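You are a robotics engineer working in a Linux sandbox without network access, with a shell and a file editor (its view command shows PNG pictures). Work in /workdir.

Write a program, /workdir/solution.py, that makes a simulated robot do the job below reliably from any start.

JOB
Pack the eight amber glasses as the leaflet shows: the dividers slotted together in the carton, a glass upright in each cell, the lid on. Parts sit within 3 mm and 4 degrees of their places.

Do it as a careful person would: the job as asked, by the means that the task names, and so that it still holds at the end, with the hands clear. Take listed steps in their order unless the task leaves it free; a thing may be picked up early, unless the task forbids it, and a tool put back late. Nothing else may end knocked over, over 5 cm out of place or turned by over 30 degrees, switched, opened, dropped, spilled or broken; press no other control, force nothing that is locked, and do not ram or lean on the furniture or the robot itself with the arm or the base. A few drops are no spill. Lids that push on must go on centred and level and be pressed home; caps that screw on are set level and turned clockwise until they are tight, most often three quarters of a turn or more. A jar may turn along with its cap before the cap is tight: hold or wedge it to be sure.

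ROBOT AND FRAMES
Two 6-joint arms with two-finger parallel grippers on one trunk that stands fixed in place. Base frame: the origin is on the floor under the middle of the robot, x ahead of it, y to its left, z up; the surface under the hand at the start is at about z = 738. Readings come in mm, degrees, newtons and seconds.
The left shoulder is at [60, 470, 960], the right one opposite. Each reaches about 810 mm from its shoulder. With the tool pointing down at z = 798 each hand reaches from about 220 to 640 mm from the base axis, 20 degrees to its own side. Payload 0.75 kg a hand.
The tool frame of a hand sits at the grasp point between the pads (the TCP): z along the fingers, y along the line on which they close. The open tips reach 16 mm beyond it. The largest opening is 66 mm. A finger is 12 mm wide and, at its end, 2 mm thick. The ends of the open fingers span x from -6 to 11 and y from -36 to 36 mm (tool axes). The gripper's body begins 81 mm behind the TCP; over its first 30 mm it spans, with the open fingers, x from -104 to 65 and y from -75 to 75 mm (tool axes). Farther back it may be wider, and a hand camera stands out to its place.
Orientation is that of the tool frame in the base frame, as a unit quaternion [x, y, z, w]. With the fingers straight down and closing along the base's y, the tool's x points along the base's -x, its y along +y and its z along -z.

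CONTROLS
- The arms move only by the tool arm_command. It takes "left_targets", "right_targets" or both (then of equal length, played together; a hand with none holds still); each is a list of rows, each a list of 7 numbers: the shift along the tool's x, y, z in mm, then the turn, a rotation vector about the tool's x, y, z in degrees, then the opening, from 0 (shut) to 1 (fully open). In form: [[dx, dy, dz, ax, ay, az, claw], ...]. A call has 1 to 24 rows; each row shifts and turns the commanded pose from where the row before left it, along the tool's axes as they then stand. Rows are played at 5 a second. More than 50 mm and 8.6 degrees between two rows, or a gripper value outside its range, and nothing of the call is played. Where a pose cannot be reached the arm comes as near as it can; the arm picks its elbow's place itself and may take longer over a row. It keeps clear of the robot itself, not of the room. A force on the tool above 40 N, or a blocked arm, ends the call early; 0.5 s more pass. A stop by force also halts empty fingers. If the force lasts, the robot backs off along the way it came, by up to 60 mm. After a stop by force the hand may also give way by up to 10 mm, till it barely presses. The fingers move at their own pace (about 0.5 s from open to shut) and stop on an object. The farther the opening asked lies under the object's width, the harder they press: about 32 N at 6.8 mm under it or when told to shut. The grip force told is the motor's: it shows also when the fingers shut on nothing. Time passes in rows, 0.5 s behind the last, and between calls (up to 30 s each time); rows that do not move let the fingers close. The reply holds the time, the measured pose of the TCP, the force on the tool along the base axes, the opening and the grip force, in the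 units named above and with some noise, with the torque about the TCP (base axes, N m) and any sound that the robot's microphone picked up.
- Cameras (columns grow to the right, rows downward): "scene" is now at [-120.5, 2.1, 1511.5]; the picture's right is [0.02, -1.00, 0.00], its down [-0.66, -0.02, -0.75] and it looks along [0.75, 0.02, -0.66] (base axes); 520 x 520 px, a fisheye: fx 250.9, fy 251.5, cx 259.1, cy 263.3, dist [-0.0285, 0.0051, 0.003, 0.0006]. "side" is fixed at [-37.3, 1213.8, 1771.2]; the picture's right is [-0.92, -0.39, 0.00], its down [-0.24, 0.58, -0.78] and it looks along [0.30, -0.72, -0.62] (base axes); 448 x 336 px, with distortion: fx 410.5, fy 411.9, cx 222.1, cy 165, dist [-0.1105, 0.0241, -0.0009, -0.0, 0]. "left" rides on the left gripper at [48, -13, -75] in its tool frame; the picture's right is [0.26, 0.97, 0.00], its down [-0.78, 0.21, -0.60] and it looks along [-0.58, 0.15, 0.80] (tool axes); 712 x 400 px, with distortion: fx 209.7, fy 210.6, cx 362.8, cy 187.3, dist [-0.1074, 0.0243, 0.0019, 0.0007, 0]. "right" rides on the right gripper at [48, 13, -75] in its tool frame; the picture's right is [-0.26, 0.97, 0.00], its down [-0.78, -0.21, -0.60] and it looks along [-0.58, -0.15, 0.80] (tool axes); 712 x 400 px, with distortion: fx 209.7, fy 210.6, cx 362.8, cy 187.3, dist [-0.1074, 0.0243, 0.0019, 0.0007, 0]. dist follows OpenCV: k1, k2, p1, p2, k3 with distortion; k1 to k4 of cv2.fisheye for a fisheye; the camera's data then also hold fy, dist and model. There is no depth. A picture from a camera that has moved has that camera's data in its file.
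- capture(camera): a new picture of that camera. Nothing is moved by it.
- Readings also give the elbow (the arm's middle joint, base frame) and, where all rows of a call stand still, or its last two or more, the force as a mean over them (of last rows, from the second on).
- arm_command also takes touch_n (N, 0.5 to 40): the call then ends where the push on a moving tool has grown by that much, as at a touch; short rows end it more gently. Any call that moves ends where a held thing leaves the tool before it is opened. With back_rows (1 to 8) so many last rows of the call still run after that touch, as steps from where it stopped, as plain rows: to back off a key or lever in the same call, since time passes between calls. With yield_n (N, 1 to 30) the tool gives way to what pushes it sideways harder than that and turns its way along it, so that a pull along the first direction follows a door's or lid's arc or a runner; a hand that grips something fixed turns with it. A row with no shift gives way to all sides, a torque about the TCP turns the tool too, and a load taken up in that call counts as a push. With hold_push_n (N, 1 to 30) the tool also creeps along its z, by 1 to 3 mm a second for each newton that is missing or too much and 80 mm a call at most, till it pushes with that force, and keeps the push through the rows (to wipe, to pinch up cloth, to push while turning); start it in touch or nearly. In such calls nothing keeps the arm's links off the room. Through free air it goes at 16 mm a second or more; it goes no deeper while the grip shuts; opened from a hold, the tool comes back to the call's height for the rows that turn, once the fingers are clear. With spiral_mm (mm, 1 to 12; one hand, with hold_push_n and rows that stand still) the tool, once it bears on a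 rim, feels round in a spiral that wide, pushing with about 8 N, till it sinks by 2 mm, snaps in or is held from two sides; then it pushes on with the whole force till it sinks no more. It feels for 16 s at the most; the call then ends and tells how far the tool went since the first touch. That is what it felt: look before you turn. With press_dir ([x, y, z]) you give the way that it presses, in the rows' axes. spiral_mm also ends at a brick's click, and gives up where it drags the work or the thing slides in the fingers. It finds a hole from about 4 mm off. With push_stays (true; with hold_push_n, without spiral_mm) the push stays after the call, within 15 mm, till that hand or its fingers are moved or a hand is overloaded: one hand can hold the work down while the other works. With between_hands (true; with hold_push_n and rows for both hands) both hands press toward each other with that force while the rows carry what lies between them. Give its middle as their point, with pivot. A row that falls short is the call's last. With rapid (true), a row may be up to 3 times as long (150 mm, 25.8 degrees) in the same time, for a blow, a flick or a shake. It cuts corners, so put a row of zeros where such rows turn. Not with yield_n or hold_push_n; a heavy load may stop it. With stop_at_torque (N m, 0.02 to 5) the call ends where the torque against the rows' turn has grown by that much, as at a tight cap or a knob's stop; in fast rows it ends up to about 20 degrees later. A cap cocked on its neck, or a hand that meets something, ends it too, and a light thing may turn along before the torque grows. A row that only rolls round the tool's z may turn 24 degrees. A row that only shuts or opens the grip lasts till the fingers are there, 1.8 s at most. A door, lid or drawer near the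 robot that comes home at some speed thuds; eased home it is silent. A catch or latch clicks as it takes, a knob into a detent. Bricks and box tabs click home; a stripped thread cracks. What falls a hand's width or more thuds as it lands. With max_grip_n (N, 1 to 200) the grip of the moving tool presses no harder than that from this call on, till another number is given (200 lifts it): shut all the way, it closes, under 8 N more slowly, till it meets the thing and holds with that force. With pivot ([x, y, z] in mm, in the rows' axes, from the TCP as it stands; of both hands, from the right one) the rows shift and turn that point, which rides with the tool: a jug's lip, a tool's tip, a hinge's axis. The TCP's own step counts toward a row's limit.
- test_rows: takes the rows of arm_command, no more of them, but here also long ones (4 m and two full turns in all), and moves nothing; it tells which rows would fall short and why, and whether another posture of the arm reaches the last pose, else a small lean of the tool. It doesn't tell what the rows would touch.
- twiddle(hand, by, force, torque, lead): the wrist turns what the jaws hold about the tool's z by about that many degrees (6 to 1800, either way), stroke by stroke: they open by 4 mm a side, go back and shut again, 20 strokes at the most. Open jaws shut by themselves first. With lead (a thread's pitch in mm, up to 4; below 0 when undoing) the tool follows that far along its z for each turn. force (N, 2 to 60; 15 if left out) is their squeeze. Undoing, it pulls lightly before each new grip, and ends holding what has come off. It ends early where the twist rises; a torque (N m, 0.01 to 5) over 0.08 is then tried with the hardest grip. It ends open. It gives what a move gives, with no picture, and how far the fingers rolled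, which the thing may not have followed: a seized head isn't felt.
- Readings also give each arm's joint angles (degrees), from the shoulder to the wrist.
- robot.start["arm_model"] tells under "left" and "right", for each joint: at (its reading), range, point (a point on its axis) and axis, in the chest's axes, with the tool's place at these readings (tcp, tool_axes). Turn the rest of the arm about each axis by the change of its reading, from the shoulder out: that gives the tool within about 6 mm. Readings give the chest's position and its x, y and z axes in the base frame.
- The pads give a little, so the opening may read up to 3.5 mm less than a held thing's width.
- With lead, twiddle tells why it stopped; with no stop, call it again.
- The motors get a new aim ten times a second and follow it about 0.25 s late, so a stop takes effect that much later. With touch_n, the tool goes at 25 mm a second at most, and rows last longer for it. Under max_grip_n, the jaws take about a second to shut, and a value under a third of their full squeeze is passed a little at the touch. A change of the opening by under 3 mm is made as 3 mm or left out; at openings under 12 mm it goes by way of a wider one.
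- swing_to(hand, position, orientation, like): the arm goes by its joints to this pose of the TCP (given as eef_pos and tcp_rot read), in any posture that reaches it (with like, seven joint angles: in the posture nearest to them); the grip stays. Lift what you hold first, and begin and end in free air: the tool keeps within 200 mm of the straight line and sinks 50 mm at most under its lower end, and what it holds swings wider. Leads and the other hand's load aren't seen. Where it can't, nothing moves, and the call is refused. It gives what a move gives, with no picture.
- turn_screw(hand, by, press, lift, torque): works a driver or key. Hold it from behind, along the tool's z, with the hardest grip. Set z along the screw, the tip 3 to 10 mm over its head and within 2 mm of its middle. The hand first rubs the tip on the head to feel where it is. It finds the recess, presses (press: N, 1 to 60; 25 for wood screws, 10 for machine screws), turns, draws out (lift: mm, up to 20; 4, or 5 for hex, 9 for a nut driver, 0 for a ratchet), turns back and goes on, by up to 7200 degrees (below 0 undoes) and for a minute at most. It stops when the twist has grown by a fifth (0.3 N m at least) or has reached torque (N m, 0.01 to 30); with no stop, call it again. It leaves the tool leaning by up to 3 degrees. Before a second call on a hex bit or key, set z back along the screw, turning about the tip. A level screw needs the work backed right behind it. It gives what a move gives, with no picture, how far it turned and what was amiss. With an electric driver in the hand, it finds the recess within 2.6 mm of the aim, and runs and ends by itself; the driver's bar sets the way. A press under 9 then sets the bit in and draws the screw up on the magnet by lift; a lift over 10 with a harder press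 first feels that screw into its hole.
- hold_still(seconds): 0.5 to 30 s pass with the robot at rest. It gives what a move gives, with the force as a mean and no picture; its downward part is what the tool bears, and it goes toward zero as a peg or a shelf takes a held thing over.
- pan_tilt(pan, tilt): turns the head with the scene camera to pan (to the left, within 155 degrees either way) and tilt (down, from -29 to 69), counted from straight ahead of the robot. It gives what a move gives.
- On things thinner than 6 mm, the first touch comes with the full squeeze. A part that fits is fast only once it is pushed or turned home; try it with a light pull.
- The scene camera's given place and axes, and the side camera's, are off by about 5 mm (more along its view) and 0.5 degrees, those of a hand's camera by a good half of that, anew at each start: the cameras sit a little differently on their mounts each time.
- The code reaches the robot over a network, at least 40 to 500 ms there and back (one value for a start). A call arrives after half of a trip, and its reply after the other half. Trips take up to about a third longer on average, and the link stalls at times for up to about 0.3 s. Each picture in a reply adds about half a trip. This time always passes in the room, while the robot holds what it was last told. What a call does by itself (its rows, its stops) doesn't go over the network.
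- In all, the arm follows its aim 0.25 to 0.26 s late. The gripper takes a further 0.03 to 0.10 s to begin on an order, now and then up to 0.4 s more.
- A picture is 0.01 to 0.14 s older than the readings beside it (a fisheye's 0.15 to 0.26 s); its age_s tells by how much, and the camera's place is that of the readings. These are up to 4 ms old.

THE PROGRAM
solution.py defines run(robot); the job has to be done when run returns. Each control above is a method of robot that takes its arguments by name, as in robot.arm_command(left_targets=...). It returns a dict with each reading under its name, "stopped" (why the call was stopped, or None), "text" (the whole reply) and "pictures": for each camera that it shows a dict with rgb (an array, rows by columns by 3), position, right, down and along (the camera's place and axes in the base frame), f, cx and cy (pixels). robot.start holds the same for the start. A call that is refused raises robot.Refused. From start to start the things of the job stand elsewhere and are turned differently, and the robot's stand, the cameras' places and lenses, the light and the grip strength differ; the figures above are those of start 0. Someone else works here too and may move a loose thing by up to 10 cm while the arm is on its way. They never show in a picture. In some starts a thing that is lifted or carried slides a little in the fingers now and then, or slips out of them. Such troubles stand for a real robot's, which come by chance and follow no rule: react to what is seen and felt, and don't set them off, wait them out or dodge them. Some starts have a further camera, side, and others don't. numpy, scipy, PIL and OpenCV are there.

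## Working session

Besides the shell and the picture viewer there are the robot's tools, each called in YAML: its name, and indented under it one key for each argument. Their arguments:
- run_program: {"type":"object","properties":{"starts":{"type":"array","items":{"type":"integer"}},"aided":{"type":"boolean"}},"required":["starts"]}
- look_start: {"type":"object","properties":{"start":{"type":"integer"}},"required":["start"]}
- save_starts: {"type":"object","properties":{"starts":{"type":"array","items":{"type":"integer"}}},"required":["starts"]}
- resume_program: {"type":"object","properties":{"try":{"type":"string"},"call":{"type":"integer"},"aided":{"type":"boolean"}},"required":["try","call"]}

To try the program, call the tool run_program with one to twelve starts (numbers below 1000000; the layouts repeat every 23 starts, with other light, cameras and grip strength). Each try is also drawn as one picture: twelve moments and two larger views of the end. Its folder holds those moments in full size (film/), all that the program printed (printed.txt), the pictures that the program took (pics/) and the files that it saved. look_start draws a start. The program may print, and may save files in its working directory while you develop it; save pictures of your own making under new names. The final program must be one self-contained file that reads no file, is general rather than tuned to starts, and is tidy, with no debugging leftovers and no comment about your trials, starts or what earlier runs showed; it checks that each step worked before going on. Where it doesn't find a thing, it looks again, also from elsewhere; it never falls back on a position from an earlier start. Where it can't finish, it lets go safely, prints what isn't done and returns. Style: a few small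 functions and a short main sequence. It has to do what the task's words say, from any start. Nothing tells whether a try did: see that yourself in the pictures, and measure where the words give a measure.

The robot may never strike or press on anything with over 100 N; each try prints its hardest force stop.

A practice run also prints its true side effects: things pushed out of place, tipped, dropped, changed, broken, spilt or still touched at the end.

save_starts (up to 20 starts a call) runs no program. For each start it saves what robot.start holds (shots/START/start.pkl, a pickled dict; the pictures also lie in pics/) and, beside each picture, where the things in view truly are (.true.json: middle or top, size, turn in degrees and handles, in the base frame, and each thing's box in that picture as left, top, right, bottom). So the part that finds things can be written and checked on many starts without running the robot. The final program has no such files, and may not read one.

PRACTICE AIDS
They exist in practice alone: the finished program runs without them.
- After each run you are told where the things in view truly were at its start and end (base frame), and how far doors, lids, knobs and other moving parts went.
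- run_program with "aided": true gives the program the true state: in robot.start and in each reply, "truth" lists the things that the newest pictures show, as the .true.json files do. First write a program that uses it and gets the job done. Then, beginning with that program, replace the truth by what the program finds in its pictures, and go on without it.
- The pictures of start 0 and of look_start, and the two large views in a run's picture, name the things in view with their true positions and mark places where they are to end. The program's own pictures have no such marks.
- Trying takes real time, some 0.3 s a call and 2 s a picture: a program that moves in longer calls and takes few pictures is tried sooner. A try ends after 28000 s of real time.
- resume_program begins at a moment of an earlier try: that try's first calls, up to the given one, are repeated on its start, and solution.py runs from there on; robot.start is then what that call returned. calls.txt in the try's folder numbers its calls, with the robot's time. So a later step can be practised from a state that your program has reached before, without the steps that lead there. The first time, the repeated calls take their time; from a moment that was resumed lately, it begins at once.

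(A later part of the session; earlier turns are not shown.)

run_program:
  starts: [238,239,240,241,242,243,244,245,246,247,248,249]
  aided: true

```text
start 238: the program ran to its end; ended at 1029 s after 495 calls; force stops 0; side effects: none; picture: runs/027_start238/film.png
truly, at the start (base frame, mm): glassware carton middle [473.0, 14.0, 771.0], turned 1.0 degrees; long divider middle [546.0, -257.0, 775.0], turned 1.0 degrees; short divider middle [545.0, -161.0, 775.0], turned 1.0 degrees; short divider middle [545.0, -193.0, 775.0], turned 1.0 degrees; short divider middle [546.0, -225.0, 775.0], turned 1.0 degrees; amber glass middle [335.0, 381.0, 781.0], turned 77.0 degrees; amber glass middle [358.0, 251.0, 781.0], turned -149.0 degrees; amber glass middle [458.0, 170.0, 781.0], turned -74.0 degrees; amber glass middle [647.0, 126.0, 781.0], turned -4.0 degrees; amber glass middle [640.0, 310.0, 781.0], turned 77.0 degrees; amber glass middle [582.0, 228.0, 781.0], turned -179.0 degrees; amber glass middle [519.0, 316.0, 781.0], turned -166.0 degrees; amber glass middle [555.0, 167.0, 781.0], turned 87.0 degrees; carton lid middle [576.0, -407.0, 786.0], turned 174.0 degrees; arrow block middle [504.0, 507.0, 770.0], turned -90.0 degrees; slotted block middle [545.0, -209.0, 752.0], turned 1.0 degrees
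truly, at the end (base frame, mm): glassware carton middle [314.0, -57.0, 771.0], turned -92.0 degrees; long divider middle [314.0, -58.0, 771.0], turned 88.0 degrees; short divider middle [312.0, -117.0, 771.0], turned -2.0 degrees; short divider middle [315.0, 2.0, 771.0], turned -1.0 degrees; short divider middle [314.0, -57.0, 771.0], turned -2.0 degrees; amber glass middle [286.0, 34.0, 785.0], turned 56.0 degrees; amber glass middle [284.0, -26.0, 785.0], turned -160.0 degrees; amber glass middle [344.0, -28.0, 785.0], turned -75.0 degrees; amber glass middle [341.0, -149.0, 785.0], turned -25.0 degrees; amber glass middle [343.0, -88.0, 785.0], turned 26.0 degrees; amber glass middle [281.0, -147.0, 785.0], turned -171.0 degrees; amber glass middle [346.0, 33.0, 785.0], turned 153.0 degrees; amber glass middle [282.0, -86.0, 785.0], turned 66.0 degrees; carton lid middle [314.0, -56.0, 814.0], turned -92.0 degrees; arrow block middle [504.0, 507.0, 770.0], turned -90.0 degrees; letter f block middle [509.0, 586.0, 770.0], turned -97.0 degrees
The glasses are packed.

start 239: the program ran to its end; ended at 1005 s after 495 calls; force stops 0; side effects: none; picture: runs/027_start239/film.png
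truly, at the start (base frame, mm): glassware carton middle [581.0, -108.0, 770.0], turned -168.0 degrees; long divider middle [547.0, -328.0, 774.0], turned 2.0 degrees; short divider middle [544.0, -233.0, 774.0], turned 2.0 degrees; short divider middle [545.0, -264.0, 774.0], turned 2.0 degrees; short divider middle [546.0, -296.0, 774.0], turned 2.0 degrees; amber glass middle [425.0, 359.0, 780.0], turned 17.0 degrees; amber glass middle [504.0, 123.0, 780.0], turned -37.0 degrees; amber glass middle [722.0, 292.0, 780.0], turned -125.0 degrees; amber glass middle [552.0, 26.0, 780.0], turned -91.0 degrees; amber glass middle [565.0, 281.0, 780.0], turned -154.0 degrees; amber glass middle [627.0, 194.0, 780.0], turned -118.0 degrees; amber glass middle [645.0, 105.0, 780.0], turned 88.0 degrees; amber glass middle [324.0, 71.0, 780.0], turned 50.0 degrees; carton lid middle [468.0, -527.0, 785.0], turned 52.0 degrees; slotted block middle [546.0, -280.0, 751.0], turned 2.0 degrees; arrow block middle [448.0, 445.0, 769.0], turned -83.0 degrees
truly, at the end (base frame, mm): glassware carton middle [311.0, -105.0, 770.0], turned -90.0 degrees; long divider middle [311.0, -105.0, 770.0], turned 90.0 degrees; short divider middle [311.0, -105.0, 770.0], turned 0.0 degrees; short divider middle [311.0, -45.0, 770.0], turned 1.0 degrees; short divider middle [310.0, -166.0, 770.0], turned 0.0 degrees; amber glass middle [279.0, -15.0, 784.0], turned -2.0 degrees; amber glass middle [281.0, -196.0, 784.0], turned -27.0 degrees; amber glass middle [342.0, -195.0, 784.0], turned -154.0 degrees; amber glass middle [340.0, -74.0, 784.0], turned -111.0 degrees; amber glass middle [280.0, -136.0, 784.0], turned 167.0 degrees; amber glass middle [340.0, -15.0, 784.0], turned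 -147.0 degrees; amber glass middle [340.0, -136.0, 784.0], turned 69.0 degrees; amber glass middle [280.0, -76.0, 784.0], turned 71.0 degrees; carton lid middle [312.0, -104.0, 813.0], turned 90.0 degrees; arrow block middle [448.0, 445.0, 769.0], turned -83.0 degrees; letter f block middle [445.0, 525.0, 769.0], turned -91.0 degrees
The glasses are packed.

start 240: the program ran to its end; ended at 1108 s after 505 calls; force stops 0; side effects: none; picture: runs/027_start240/film.png
truly, at the start (base frame, mm): glassware carton middle [431.0, -88.0, 761.0], turned -8.0 degrees; long divider middle [525.0, -335.0, 765.0], turned 4.0 degrees; short divider middle [519.0, -239.0, 765.0], turned 4.0 degrees; short divider middle [521.0, -271.0, 765.0], turned 4.0 degrees; short divider middle [523.0, -303.0, 765.0], turned 4.0 degrees; amber glass middle [638.0, 45.0, 771.0], turned -18.0 degrees; amber glass middle [567.0, 139.0, 771.0], turned -140.0 degrees; amber glass middle [467.0, 160.0, 771.0], turned -82.0 degrees; amber glass middle [493.0, 84.0, 771.0], turned 128.0 degrees; amber glass middle [583.0, 239.0, 771.0], turned 19.0 degrees; amber glass middle [655.0, 166.0, 771.0], turned 133.0 degrees; amber glass middle [644.0, -95.0, 771.0], turned 95.0 degrees; amber glass middle [406.0, 313.0, 771.0], turned -14.0 degrees; carton lid middle [619.0, -504.0, 776.0], turned -158.0 degrees; slotted block middle [522.0, -287.0, 742.0], turned 4.0 degrees; arrow block middle [477.0, 426.0, 760.0], turned -85.0 degrees
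truly, at the end (base frame, mm): glassware carton middle [356.0, -133.0, 761.0], turned -9.0 degrees; long divider middle [357.0, -133.0, 761.0], turned -9.0 degrees; short divider middle [357.0, -133.0, 761.0], turned 82.0 degrees; short divider middle [416.0, -142.0, 761.0], turned 81.0 degrees; short divider middle [298.0, -124.0, 761.0], turned 82.0 degrees; amber glass middle [450.0, -117.0, 775.0], turned -26.0 degrees; amber glass middle [261.0, -150.0, 775.0], turned -179.0 degrees; amber glass middle [331.0, -97.0, 775.0], turned -111.0 degrees; amber glass middle [390.0, -107.0, 775.0], turned 109.0 degrees; amber glass middle [382.0, -166.0, 775.0], turned 30.0 degrees; amber glass middle [322.0, -156.0, 775.0], turned 74.0 degrees; amber glass middle [439.0, -177.0, 775.0], turned 25.0 degrees; amber glass middle [271.0, -90.0, 775.0], turned -44.0 degrees; carton lid middle [357.0, -132.0, 804.0], turned 171.0 degrees; arrow block middle [477.0, 426.0, 760.0], turned -85.0 degrees; letter f block middle [476.0, 506.0, 760.0], turned -92.0 degrees
Trying again: a part is not where it should be.
The glasses are packed.

start 241: the program ran to its end; ended at 1609 s after 782 calls; force stops 0; side effects: none; picture: runs/027_start241/film.png
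truly, at the start (base frame, mm): glassware carton middle [425.0, -46.0, 763.0], turned 103.0 degrees; long divider middle [577.0, -366.0, 767.0], turned -3.0 degrees; short divider middle [582.0, -270.0, 767.0], turned -3.0 degrees; short divider middle [581.0, -302.0, 767.0], turned -3.0 degrees; short divider middle [579.0, -334.0, 767.0], turned -3.0 degrees; amber glass middle [575.0, -194.0, 773.0], turned 30.0 degrees; amber glass middle [455.0, 175.0, 773.0], turned -48.0 degrees; amber glass middle [332.0, 297.0, 773.0], turned 172.0 degrees; amber glass middle [531.0, 134.0, 773.0], turned -6.0 degrees; amber glass middle [611.0, 299.0, 773.0], turned 22.0 degrees; amber glass middle [291.0, 170.0, 773.0], turned 10.0 degrees; amber glass middle [603.0, -44.0, 773.0], turned 50.0 degrees; amber glass middle [533.0, 214.0, 773.0], turned 52.0 degrees; carton lid middle [487.0, -571.0, 778.0], turned -76.0 degrees; arrow block middle [394.0, 401.0, 762.0], turned -79.0 degrees; letter u block middle [503.0, 414.0, 762.0], turned -88.0 degrees
truly, at the end (base frame, mm): glassware carton middle [314.0, -62.0, 763.0], turned 91.0 degrees; long divider middle [314.0, -61.0, 763.0], turned 91.0 degrees; short divider middle [314.0, -62.0, 763.0], turned -179.0 degrees; short divider middle [315.0, -122.0, 763.0], turned 1.0 degrees; short divider middle [313.0, -1.0, 763.0], turned 1.0 degrees; amber glass middle [343.0, -32.0, 777.0], turned 52.0 degrees; amber glass middle [283.0, -93.0, 777.0], turned -36.0 degrees; amber glass middle [281.0, 27.0, 777.0], turned 152.0 degrees; amber glass middle [345.0, -90.0, 777.0], turned -5.0 degrees; amber glass middle [345.0, -151.0, 777.0], turned -28.0 degrees; amber glass middle [282.0, -31.0, 777.0], turned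 21.0 degrees; amber glass middle [342.0, 29.0, 777.0], turned 121.0 degrees; amber glass middle [286.0, -154.0, 777.0], turned -18.0 degrees; carton lid middle [315.0, -61.0, 806.0], turned 91.0 degrees; letter f block middle [385.0, 480.0, 762.0], turned -86.0 degrees; arrow block middle [394.0, 401.0, 762.0], turned -79.0 degrees
Trying again: a part is not where it should be.
The glasses are packed.

start 242: the program ran to its end; ended at 1085 s after 518 calls; force stops 0; side effects: none; picture: runs/027_start242/film.png
truly, at the start (base frame, mm): glassware carton middle [508.0, -178.0, 760.0], turned -174.0 degrees; long divider middle [449.0, -429.0, 764.0], turned 6.0 degrees; short divider middle [439.0, -333.0, 764.0], turned 6.0 degrees; short divider middle [442.0, -365.0, 764.0], turned 6.0 degrees; short divider middle [446.0, -397.0, 764.0], turned 6.0 degrees; amber glass middle [566.0, 193.0, 770.0], turned 28.0 degrees; amber glass middle [345.0, 300.0, 770.0], turned -151.0 degrees; amber glass middle [508.0, 284.0, 770.0], turned -171.0 degrees; amber glass middle [714.0, 161.0, 770.0], turned 165.0 degrees; amber glass middle [490.0, 113.0, 770.0], turned -99.0 degrees; amber glass middle [296.0, 12.0, 770.0], turned 91.0 degrees; amber glass middle [442.0, 215.0, 770.0], turned 11.0 degrees; amber glass middle [368.0, -60.0, 770.0], turned 48.0 degrees; carton lid middle [530.0, -575.0, 775.0], turned 162.0 degrees; slotted block middle [444.0, -381.0, 741.0], turned 6.0 degrees; arrow block middle [415.0, 366.0, 759.0], turned -84.0 degrees
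truly, at the end (base frame, mm): glassware carton middle [374.0, -90.0, 760.0], turned -120.0 degrees; long divider middle [373.0, -91.0, 760.0], turned 59.0 degrees; short divider middle [374.0, -91.0, 760.0], turned -30.0 degrees; short divider middle [404.0, -39.0, 760.0], turned -31.0 degrees; short divider middle [343.0, -143.0, 760.0], turned -30.0 degrees; amber glass middle [385.0, -131.0, 774.0], turned -53.0 degrees; amber glass middle [364.0, -49.0, 774.0], turned 169.0 degrees; amber glass middle [415.0, -78.0, 774.0], turned 100.0 degrees; amber glass middle [811.0, 160.0, 770.0], turned 172.0 degrees; amber glass middle [353.0, -185.0, 774.0], turned 171.0 degrees; amber glass middle [445.0, -27.0, 774.0], turned 70.0 degrees; amber glass middle [302.0, -152.0, 774.0], turned 22.0 degrees; amber glass middle [334.0, -102.0, 774.0], turned 38.0 degrees; carton lid middle [530.0, -575.0, 775.0], turned 162.0 degrees; letter f block middle [413.0, 446.0, 759.0], turned -92.0 degrees; letter o block middle [411.0, 526.0, 759.0], turned -90.0 degrees
Trying again: a part is not where it should be.
Trying again: no arm can reach a part or its place.
Trying again: no arm can reach a part or its place.
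Trying again: no arm can reach a part or its place.
Trying again: no arm can reach a part or its place.
Stopping: no arm can reach a part or its place.
Not done: the glasses, the lid.

start 243: the program ran to its end; ended at 1029 s after 487 calls; force stops 0; side effects: none; picture: runs/027_start243/film.png
truly, at the start (base frame, mm): glassware carton middle [492.0, 13.0, 769.0], turned -91.0 degrees; long divider middle [435.0, -274.0, 773.0], turned 14.0 degrees; short divider middle [412.0, -181.0, 773.0], turned 14.0 degrees; short divider middle [420.0, -212.0, 773.0], turned 14.0 degrees; short divider middle [428.0, -243.0, 773.0], turned 14.0 degrees; amber glass middle [652.0, -151.0, 780.0], turned -131.0 degrees; amber glass middle [612.0, 55.0, 780.0], turned 27.0 degrees; amber glass middle [375.0, 334.0, 780.0], turned -11.0 degrees; amber glass middle [335.0, 60.0, 780.0], turned 163.0 degrees; amber glass middle [434.0, 210.0, 780.0], turned -99.0 degrees; amber glass middle [584.0, 342.0, 780.0], turned 64.0 degrees; amber glass middle [486.0, 440.0, 780.0], turned 27.0 degrees; amber glass middle [292.0, 217.0, 780.0], turned -55.0 degrees; carton lid middle [527.0, -467.0, 784.0], turned 66.0 degrees; slotted block middle [424.0, -228.0, 750.0], turned 14.0 degrees; arrow block middle [450.0, 513.0, 768.0], turned -86.0 degrees
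truly, at the end (base frame, mm): glassware carton middle [389.0, -60.0, 769.0], turned -164.0 degrees; long divider middle [389.0, -60.0, 769.0], turned 16.0 degrees; short divider middle [389.0, -60.0, 769.0], turned 106.0 degrees; short divider middle [331.0, -77.0, 769.0], turned 106.0 degrees; short divider middle [447.0, -44.0, 769.0], turned 105.0 degrees; amber glass middle [468.0, -6.0, 784.0], turned -86.0 degrees; amber glass middle [484.0, -65.0, 784.0], turned 23.0 degrees; amber glass middle [352.0, -40.0, 784.0], turned -27.0 degrees; amber glass middle [310.0, -113.0, 784.0], turned 158.0 degrees; amber glass middle [368.0, -96.0, 784.0], turned -154.0 degrees; amber glass middle [427.0, -81.0, 784.0], turned 9.0 degrees; amber glass middle [409.0, -24.0, 784.0], turned -39.0 degrees; amber glass middle [293.0, -54.0, 784.0], turned -60.0 degrees; carton lid middle [389.0, -60.0, 812.0], turned 15.0 degrees; arrow block middle [450.0, 513.0, 768.0], turned -86.0 degrees; letter f block middle [451.0, 593.0, 768.0], turned -94.0 degrees
The glasses are packed.

start 244: the program ran to its end; ended at 1213 s after 579 calls; force stops 0; side effects: none; picture: runs/027_start244/film.png
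truly, at the start (base frame, mm): glassware carton middle [463.0, 36.0, 770.0], turned 91.0 degrees; long divider middle [633.0, -241.0, 774.0], turned 3.0 degrees; short divider middle [629.0, -145.0, 774.0], turned 3.0 degrees; short divider middle [630.0, -177.0, 774.0], turned 3.0 degrees; short divider middle [632.0, -209.0, 774.0], turned 3.0 degrees; amber glass middle [441.0, 261.0, 780.0], turned 138.0 degrees; amber glass middle [378.0, 421.0, 780.0], turned -154.0 degrees; amber glass middle [455.0, 376.0, 780.0], turned -69.0 degrees; amber glass middle [326.0, 95.0, 780.0], turned 153.0 degrees; amber glass middle [329.0, 196.0, 780.0], turned -84.0 degrees; amber glass middle [604.0, 221.0, 780.0], turned 129.0 degrees; amber glass middle [589.0, 351.0, 780.0], turned -120.0 degrees; amber glass middle [605.0, 145.0, 780.0], turned -80.0 degrees; carton lid middle [628.0, -368.0, 785.0], turned -12.0 degrees; arrow block middle [449.0, 523.0, 769.0], turned -88.0 degrees; letter u block middle [559.0, 518.0, 769.0], turned -97.0 degrees
truly, at the end (base frame, mm): glassware carton middle [317.0, -89.0, 770.0], turned 90.0 degrees; long divider middle [317.0, -89.0, 770.0], turned 89.0 degrees; short divider middle [318.0, -28.0, 770.0], turned 180.0 degrees; short divider middle [316.0, -149.0, 770.0], turned 179.0 degrees; short divider middle [317.0, -89.0, 770.0], turned 0.0 degrees; amber glass middle [285.0, -179.0, 784.0], turned 28.0 degrees; amber glass middle [287.0, 1.0, 784.0], turned 166.0 degrees; amber glass middle [285.0, -119.0, 784.0], turned -70.0 degrees; amber glass middle [347.0, -1.0, 784.0], turned 143.0 degrees; amber glass middle [286.0, -58.0, 784.0], turned -83.0 degrees; amber glass middle [346.0, -180.0, 784.0], turned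 127.0 degrees; amber glass middle [346.0, -58.0, 784.0], turned -170.0 degrees; amber glass middle [346.0, -120.0, 784.0], turned -100.0 degrees; carton lid middle [318.0, -88.0, 813.0], turned 90.0 degrees; arrow block middle [449.0, 523.0, 769.0], turned -88.0 degrees; letter f block middle [453.0, 603.0, 769.0], turned -96.0 degrees
The glasses are packed.

start 245: the program ran to its end; ended at 1069 s after 513 calls; force stops 0; side effects: none; picture: runs/027_start245/film.png
truly, at the start (base frame, mm): glassware carton middle [530.0, -105.0, 764.0], turned 6.0 degrees; long divider middle [611.0, -363.0, 768.0], turned -8.0 degrees; short divider middle [625.0, -268.0, 768.0], turned -8.0 degrees; short divider middle [621.0, -300.0, 768.0], turned -8.0 degrees; short divider middle [616.0, -332.0, 768.0], turned -8.0 degrees; amber glass middle [323.0, -64.0, 774.0], turned -99.0 degrees; amber glass middle [574.0, 101.0, 774.0], turned 21.0 degrees; amber glass middle [451.0, 93.0, 774.0], turned -138.0 degrees; amber glass middle [478.0, 10.0, 774.0], turned 123.0 degrees; amber glass middle [458.0, 218.0, 774.0], turned 24.0 degrees; amber glass middle [596.0, 232.0, 774.0], turned 129.0 degrees; amber glass middle [303.0, 37.0, 774.0], turned 42.0 degrees; amber glass middle [357.0, 275.0, 774.0], turned 3.0 degrees; carton lid middle [545.0, -524.0, 779.0], turned -163.0 degrees; arrow block middle [405.0, 376.0, 763.0], turned -80.0 degrees; letter u block middle [515.0, 388.0, 763.0], turned -89.0 degrees
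truly, at the end (base frame, mm): glassware carton middle [381.0, -132.0, 764.0], turned 60.0 degrees; long divider middle [382.0, -131.0, 764.0], turned 61.0 degrees; short divider middle [353.0, -183.0, 764.0], turned -30.0 degrees; short divider middle [411.0, -79.0, 764.0], turned -29.0 degrees; short divider middle [381.0, -131.0, 764.0], turned -29.0 degrees; amber glass middle [392.0, -172.0, 778.0], turned 21.0 degrees; amber glass middle [340.0, -141.0, 778.0], turned -177.0 degrees; amber glass middle [453.0, -69.0, 778.0], turned 103.0 degrees; amber glass middle [311.0, -196.0, 778.0], turned 55.0 degrees; amber glass middle [424.0, -119.0, 778.0], turned 119.0 degrees; amber glass middle [400.0, -39.0, 778.0], turned -66.0 degrees; carton lid middle [382.0, -131.0, 807.0], turned -120.0 degrees; letter f block middle [397.0, 456.0, 763.0], turned -87.0 degrees; letter o block middle [389.0, 535.0, 763.0], turned -86.0 degrees; arrow block middle [405.0, 376.0, 763.0], turned -80.0 degrees; letter l block middle [507.0, 467.0, 763.0], turned -84.0 degrees
Trying again: a part is not where it should be.
The glasses are packed.

start 246: the program ran to its end; ended at 1149 s after 554 calls; force stops 0; side effects: none; picture: runs/027_start246/film.png
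truly, at the start (base frame, mm): glassware carton middle [426.0, 14.0, 773.0], turned 8.0 degrees; long divider middle [612.0, -297.0, 777.0], turned 9.0 degrees; short divider middle [596.0, -203.0, 777.0], turned 9.0 degrees; short divider middle [602.0, -234.0, 777.0], turned 9.0 degrees; short divider middle [607.0, -266.0, 777.0], turned 9.0 degrees; amber glass middle [714.0, -122.0, 783.0], turned 117.0 degrees; amber glass middle [453.0, 321.0, 783.0], turned 174.0 degrees; amber glass middle [325.0, 174.0, 783.0], turned 66.0 degrees; amber glass middle [526.0, 295.0, 783.0], turned 143.0 degrees; amber glass middle [629.0, 194.0, 783.0], turned -158.0 degrees; amber glass middle [651.0, 336.0, 783.0], turned -92.0 degrees; amber glass middle [609.0, -89.0, 783.0], turned 78.0 degrees; amber glass middle [320.0, 304.0, 783.0], turned -43.0 degrees; carton lid middle [469.0, -457.0, 788.0], turned 5.0 degrees; arrow block middle [423.0, 458.0, 772.0], turned -80.0 degrees; letter u block middle [532.0, 468.0, 772.0], turned -89.0 degrees
truly, at the end (base frame, mm): glassware carton middle [313.0, -64.0, 773.0], turned 90.0 degrees; long divider middle [314.0, -64.0, 773.0], turned 90.0 degrees; short divider middle [314.0, -3.0, 773.0], turned 0.0 degrees; short divider middle [314.0, -124.0, 773.0], turned 0.0 degrees; short divider middle [313.0, -64.0, 773.0], turned 0.0 degrees; amber glass middle [282.0, 27.0, 787.0], turned 153.0 degrees; amber glass middle [343.0, 26.0, 787.0], turned 130.0 degrees; amber glass middle [282.0, -154.0, 787.0], turned 106.0 degrees; amber glass middle [344.0, -35.0, 787.0], turned 122.0 degrees; amber glass middle [342.0, -153.0, 787.0], turned -168.0 degrees; amber glass middle [343.0, -94.0, 787.0], turned -142.0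 degrees; amber glass middle [283.0, -34.0, 787.0], turned 80.0 degrees; amber glass middle [282.0, -93.0, 787.0], turned -80.0 degrees; carton lid middle [314.0, -63.0, 816.0], turned 90.0 degrees; arrow block middle [423.0, 458.0, 772.0], turned -80.0 degrees; letter f block middle [415.0, 538.0, 772.0], turned -88.0 degrees
Trying again: the left arm was stopped: stopped in row 4 (left hand): the held thing left the tool; the commanded pose is now the measured one.
Trying again: a part is not where it should be.
The glasses are packed.

start 247: the program ran to its end; ended at 1242 s after 489 calls; force stops 0; side effects: none; picture: runs/027_start247/film.png
truly, at the start (base frame, mm): glassware carton middle [507.0, 3.0, 763.0], turned -3.0 degrees; long divider middle [510.0, -258.0, 767.0], turned 2.0 degrees; short divider middle [506.0, -162.0, 767.0], turned 2.0 degrees; short divider middle [507.0, -194.0, 767.0], turned 2.0 degrees; short divider middle [509.0, -226.0, 767.0], turned 2.0 degrees; amber glass middle [657.0, 388.0, 774.0], turned 25.0 degrees; amber glass middle [594.0, 124.0, 774.0], turned 31.0 degrees; amber glass middle [297.0, 295.0, 774.0], turned 120.0 degrees; amber glass middle [440.0, 140.0, 774.0], turned 70.0 degrees; amber glass middle [684.0, 211.0, 774.0], turned -138.0 degrees; amber glass middle [507.0, 242.0, 774.0], turned -14.0 degrees; amber glass middle [530.0, 169.0, 774.0], turned 89.0 degrees; amber glass middle [341.0, 171.0, 774.0], turned -8.0 degrees; carton lid middle [539.0, -432.0, 778.0], turned -34.0 degrees; slotted block middle [508.0, -210.0, 744.0], turned 2.0 degrees
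truly, at the end (base frame, mm): glassware carton middle [316.0, -61.0, 763.0], turned 90.0 degrees; long divider middle [316.0, -60.0, 763.0], turned 90.0 degrees; short divider middle [316.0, -61.0, 763.0], turned 0.0 degrees; short divider middle [315.0, -1.0, 763.0], turned 0.0 degrees; short divider middle [316.0, -120.0, 763.0], turned 1.0 degrees; amber glass middle [345.0, -90.0, 778.0], turned -25.0 degrees; amber glass middle [285.0, -151.0, 778.0], turned 1.0 degrees; amber glass middle [285.0, 30.0, 778.0], turned 110.0 degrees; amber glass middle [345.0, -30.0, 778.0], turned 60.0 degrees; amber glass middle [345.0, -150.0, 778.0], turned -178.0 degrees; amber glass middle [285.0, -91.0, 778.0], turned -14.0 degrees; amber glass middle [345.0, 30.0, 778.0], turned 69.0 degrees; amber glass middle [284.0, -31.0, 778.0], turned 2.0 degrees; carton lid middle [317.0, -60.0, 806.0], turned 90.0 degrees; arrow block middle [472.0, 446.0, 762.0], turned -87.0 degrees; letter f block middle [475.0, 526.0, 762.0], turned -95.0 degrees
The glasses are packed.

start 248: the program ran to its end; ended at 1059 s after 507 calls; force stops 0; side effects: none; picture: runs/027_start248/film.png
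truly, at the start (base frame, mm): glassware carton middle [407.0, -84.0, 774.0], turned -163.0 degrees; long divider middle [535.0, -315.0, 778.0], turned -4.0 degrees; short divider middle [541.0, -220.0, 778.0], turned -4.0 degrees; short divider middle [539.0, -251.0, 778.0], turned -4.0 degrees; short divider middle [537.0, -283.0, 778.0], turned -4.0 degrees; amber glass middle [456.0, 187.0, 784.0], turned 95.0 degrees; amber glass middle [547.0, 234.0, 784.0], turned -155.0 degrees; amber glass middle [730.0, 305.0, 784.0], turned 91.0 degrees; amber glass middle [689.0, -73.0, 784.0], turned 135.0 degrees; amber glass middle [650.0, 307.0, 784.0], turned 99.0 degrees; amber glass middle [516.0, 390.0, 784.0], turned -163.0 degrees; amber glass middle [349.0, 296.0, 784.0], turned 94.0 degrees; amber glass middle [584.0, 91.0, 784.0], turned -160.0 degrees; carton lid middle [599.0, -496.0, 789.0], turned 174.0 degrees; slotted block middle [538.0, -267.0, 755.0], turned -4.0 degrees; arrow block middle [454.0, 459.0, 773.0], turned -84.0 degrees
truly, at the end (base frame, mm): glassware carton middle [408.0, -86.0, 774.0], turned -163.0 degrees; long divider middle [408.0, -86.0, 774.0], turned 17.0 degrees; short divider middle [408.0, -86.0, 774.0], turned 108.0 degrees; short divider middle [351.0, -104.0, 774.0], turned 107.0 degrees; short divider middle [466.0, -68.0, 774.0], turned 108.0 degrees; amber glass middle [428.0, -49.0, 788.0], turned 101.0 degrees; amber glass middle [486.0, -31.0, 788.0], turned -148.0 degrees; amber glass middle [446.0, -107.0, 788.0], turned 53.0 degrees; amber glass middle [504.0, -87.0, 788.0], turned 72.0 degrees; amber glass middle [331.0, -143.0, 788.0], turned 55.0 degrees; amber glass middle [370.0, -67.0, 788.0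], turned 165.0 degrees; amber glass middle [313.0, -84.0, 788.0], turned 40.0 degrees; amber glass middle [389.0, -125.0, 788.0], turned 167.0 degrees; carton lid middle [409.0, -86.0, 817.0], turned -163.0 degrees; arrow block middle [454.0, 459.0, 773.0], turned -84.0 degrees; letter f block middle [452.0, 539.0, 773.0], turned -92.0 degrees
The glasses are packed.

start 249: the program ran to its end; ended at 1280 s after 606 calls; force stops 0; side effects: none; picture: runs/027_start249/film.png
truly, at the start (base frame, mm): glassware carton middle [489.0, -92.0, 773.0], turned -170.0 degrees; long divider middle [479.0, -329.0, 777.0], turned -13.0 degrees; short divider middle [500.0, -236.0, 777.0], turned -13.0 degrees; short divider middle [493.0, -267.0, 777.0], turned -13.0 degrees; short divider middle [486.0, -298.0, 777.0], turned -13.0 degrees; amber glass middle [755.0, 299.0, 783.0], turned -77.0 degrees; amber glass middle [454.0, 145.0, 783.0], turned -33.0 degrees; amber glass middle [380.0, 99.0, 783.0], turned -154.0 degrees; amber glass middle [391.0, 242.0, 783.0], turned 59.0 degrees; amber glass middle [618.0, 241.0, 783.0], turned -13.0 degrees; amber glass middle [311.0, 252.0, 783.0], turned -17.0 degrees; amber glass middle [534.0, 236.0, 783.0], turned 175.0 degrees; amber glass middle [529.0, 109.0, 783.0], turned 55.0 degrees; carton lid middle [667.0, -522.0, 788.0], turned 28.0 degrees; slotted block middle [489.0, -283.0, 754.0], turned -13.0 degrees; letter o block middle [463.0, 579.0, 772.0], turned -92.0 degrees
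truly, at the end (base frame, mm): glassware carton middle [314.0, -83.0, 773.0], turned -89.0 degrees; long divider middle [313.0, -83.0, 773.0], turned 91.0 degrees; short divider middle [313.0, -83.0, 773.0], turned 1.0 degrees; short divider middle [312.0, -23.0, 773.0], turned 1.0 degrees; short divider middle [314.0, -144.0, 773.0], turned 1.0 degrees; amber glass middle [345.0, -173.0, 787.0], turned -137.0 degrees; amber glass middle [284.0, -174.0, 787.0], turned -3.0 degrees; amber glass middle [284.0, -113.0, 787.0], turned -175.0 degrees; amber glass middle [283.0, -53.0, 787.0], turned 59.0 degrees; amber glass middle [344.0, -112.0, 787.0], turned -44.0 degrees; amber glass middle [281.0, 7.0, 787.0], turned -27.0 degrees; amber glass middle [343.0, 7.0, 787.0], turned 145.0 degrees; amber glass middle [343.0, -52.0, 787.0], turned 55.0 degrees; carton lid middle [313.0, -84.0, 816.0], turned 91.0 degrees; arrow block middle [462.0, 419.0, 772.0], turned -86.0 degrees; letter f block middle [462.0, 499.0, 772.0], turned -93.0 degrees
Trying again: the right arm was stopped: stopped in row 5 (right hand): the held thing left the tool; the commanded pose is now the measured one.
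Trying again: a part is not where it should be.
The glasses are packed.
```

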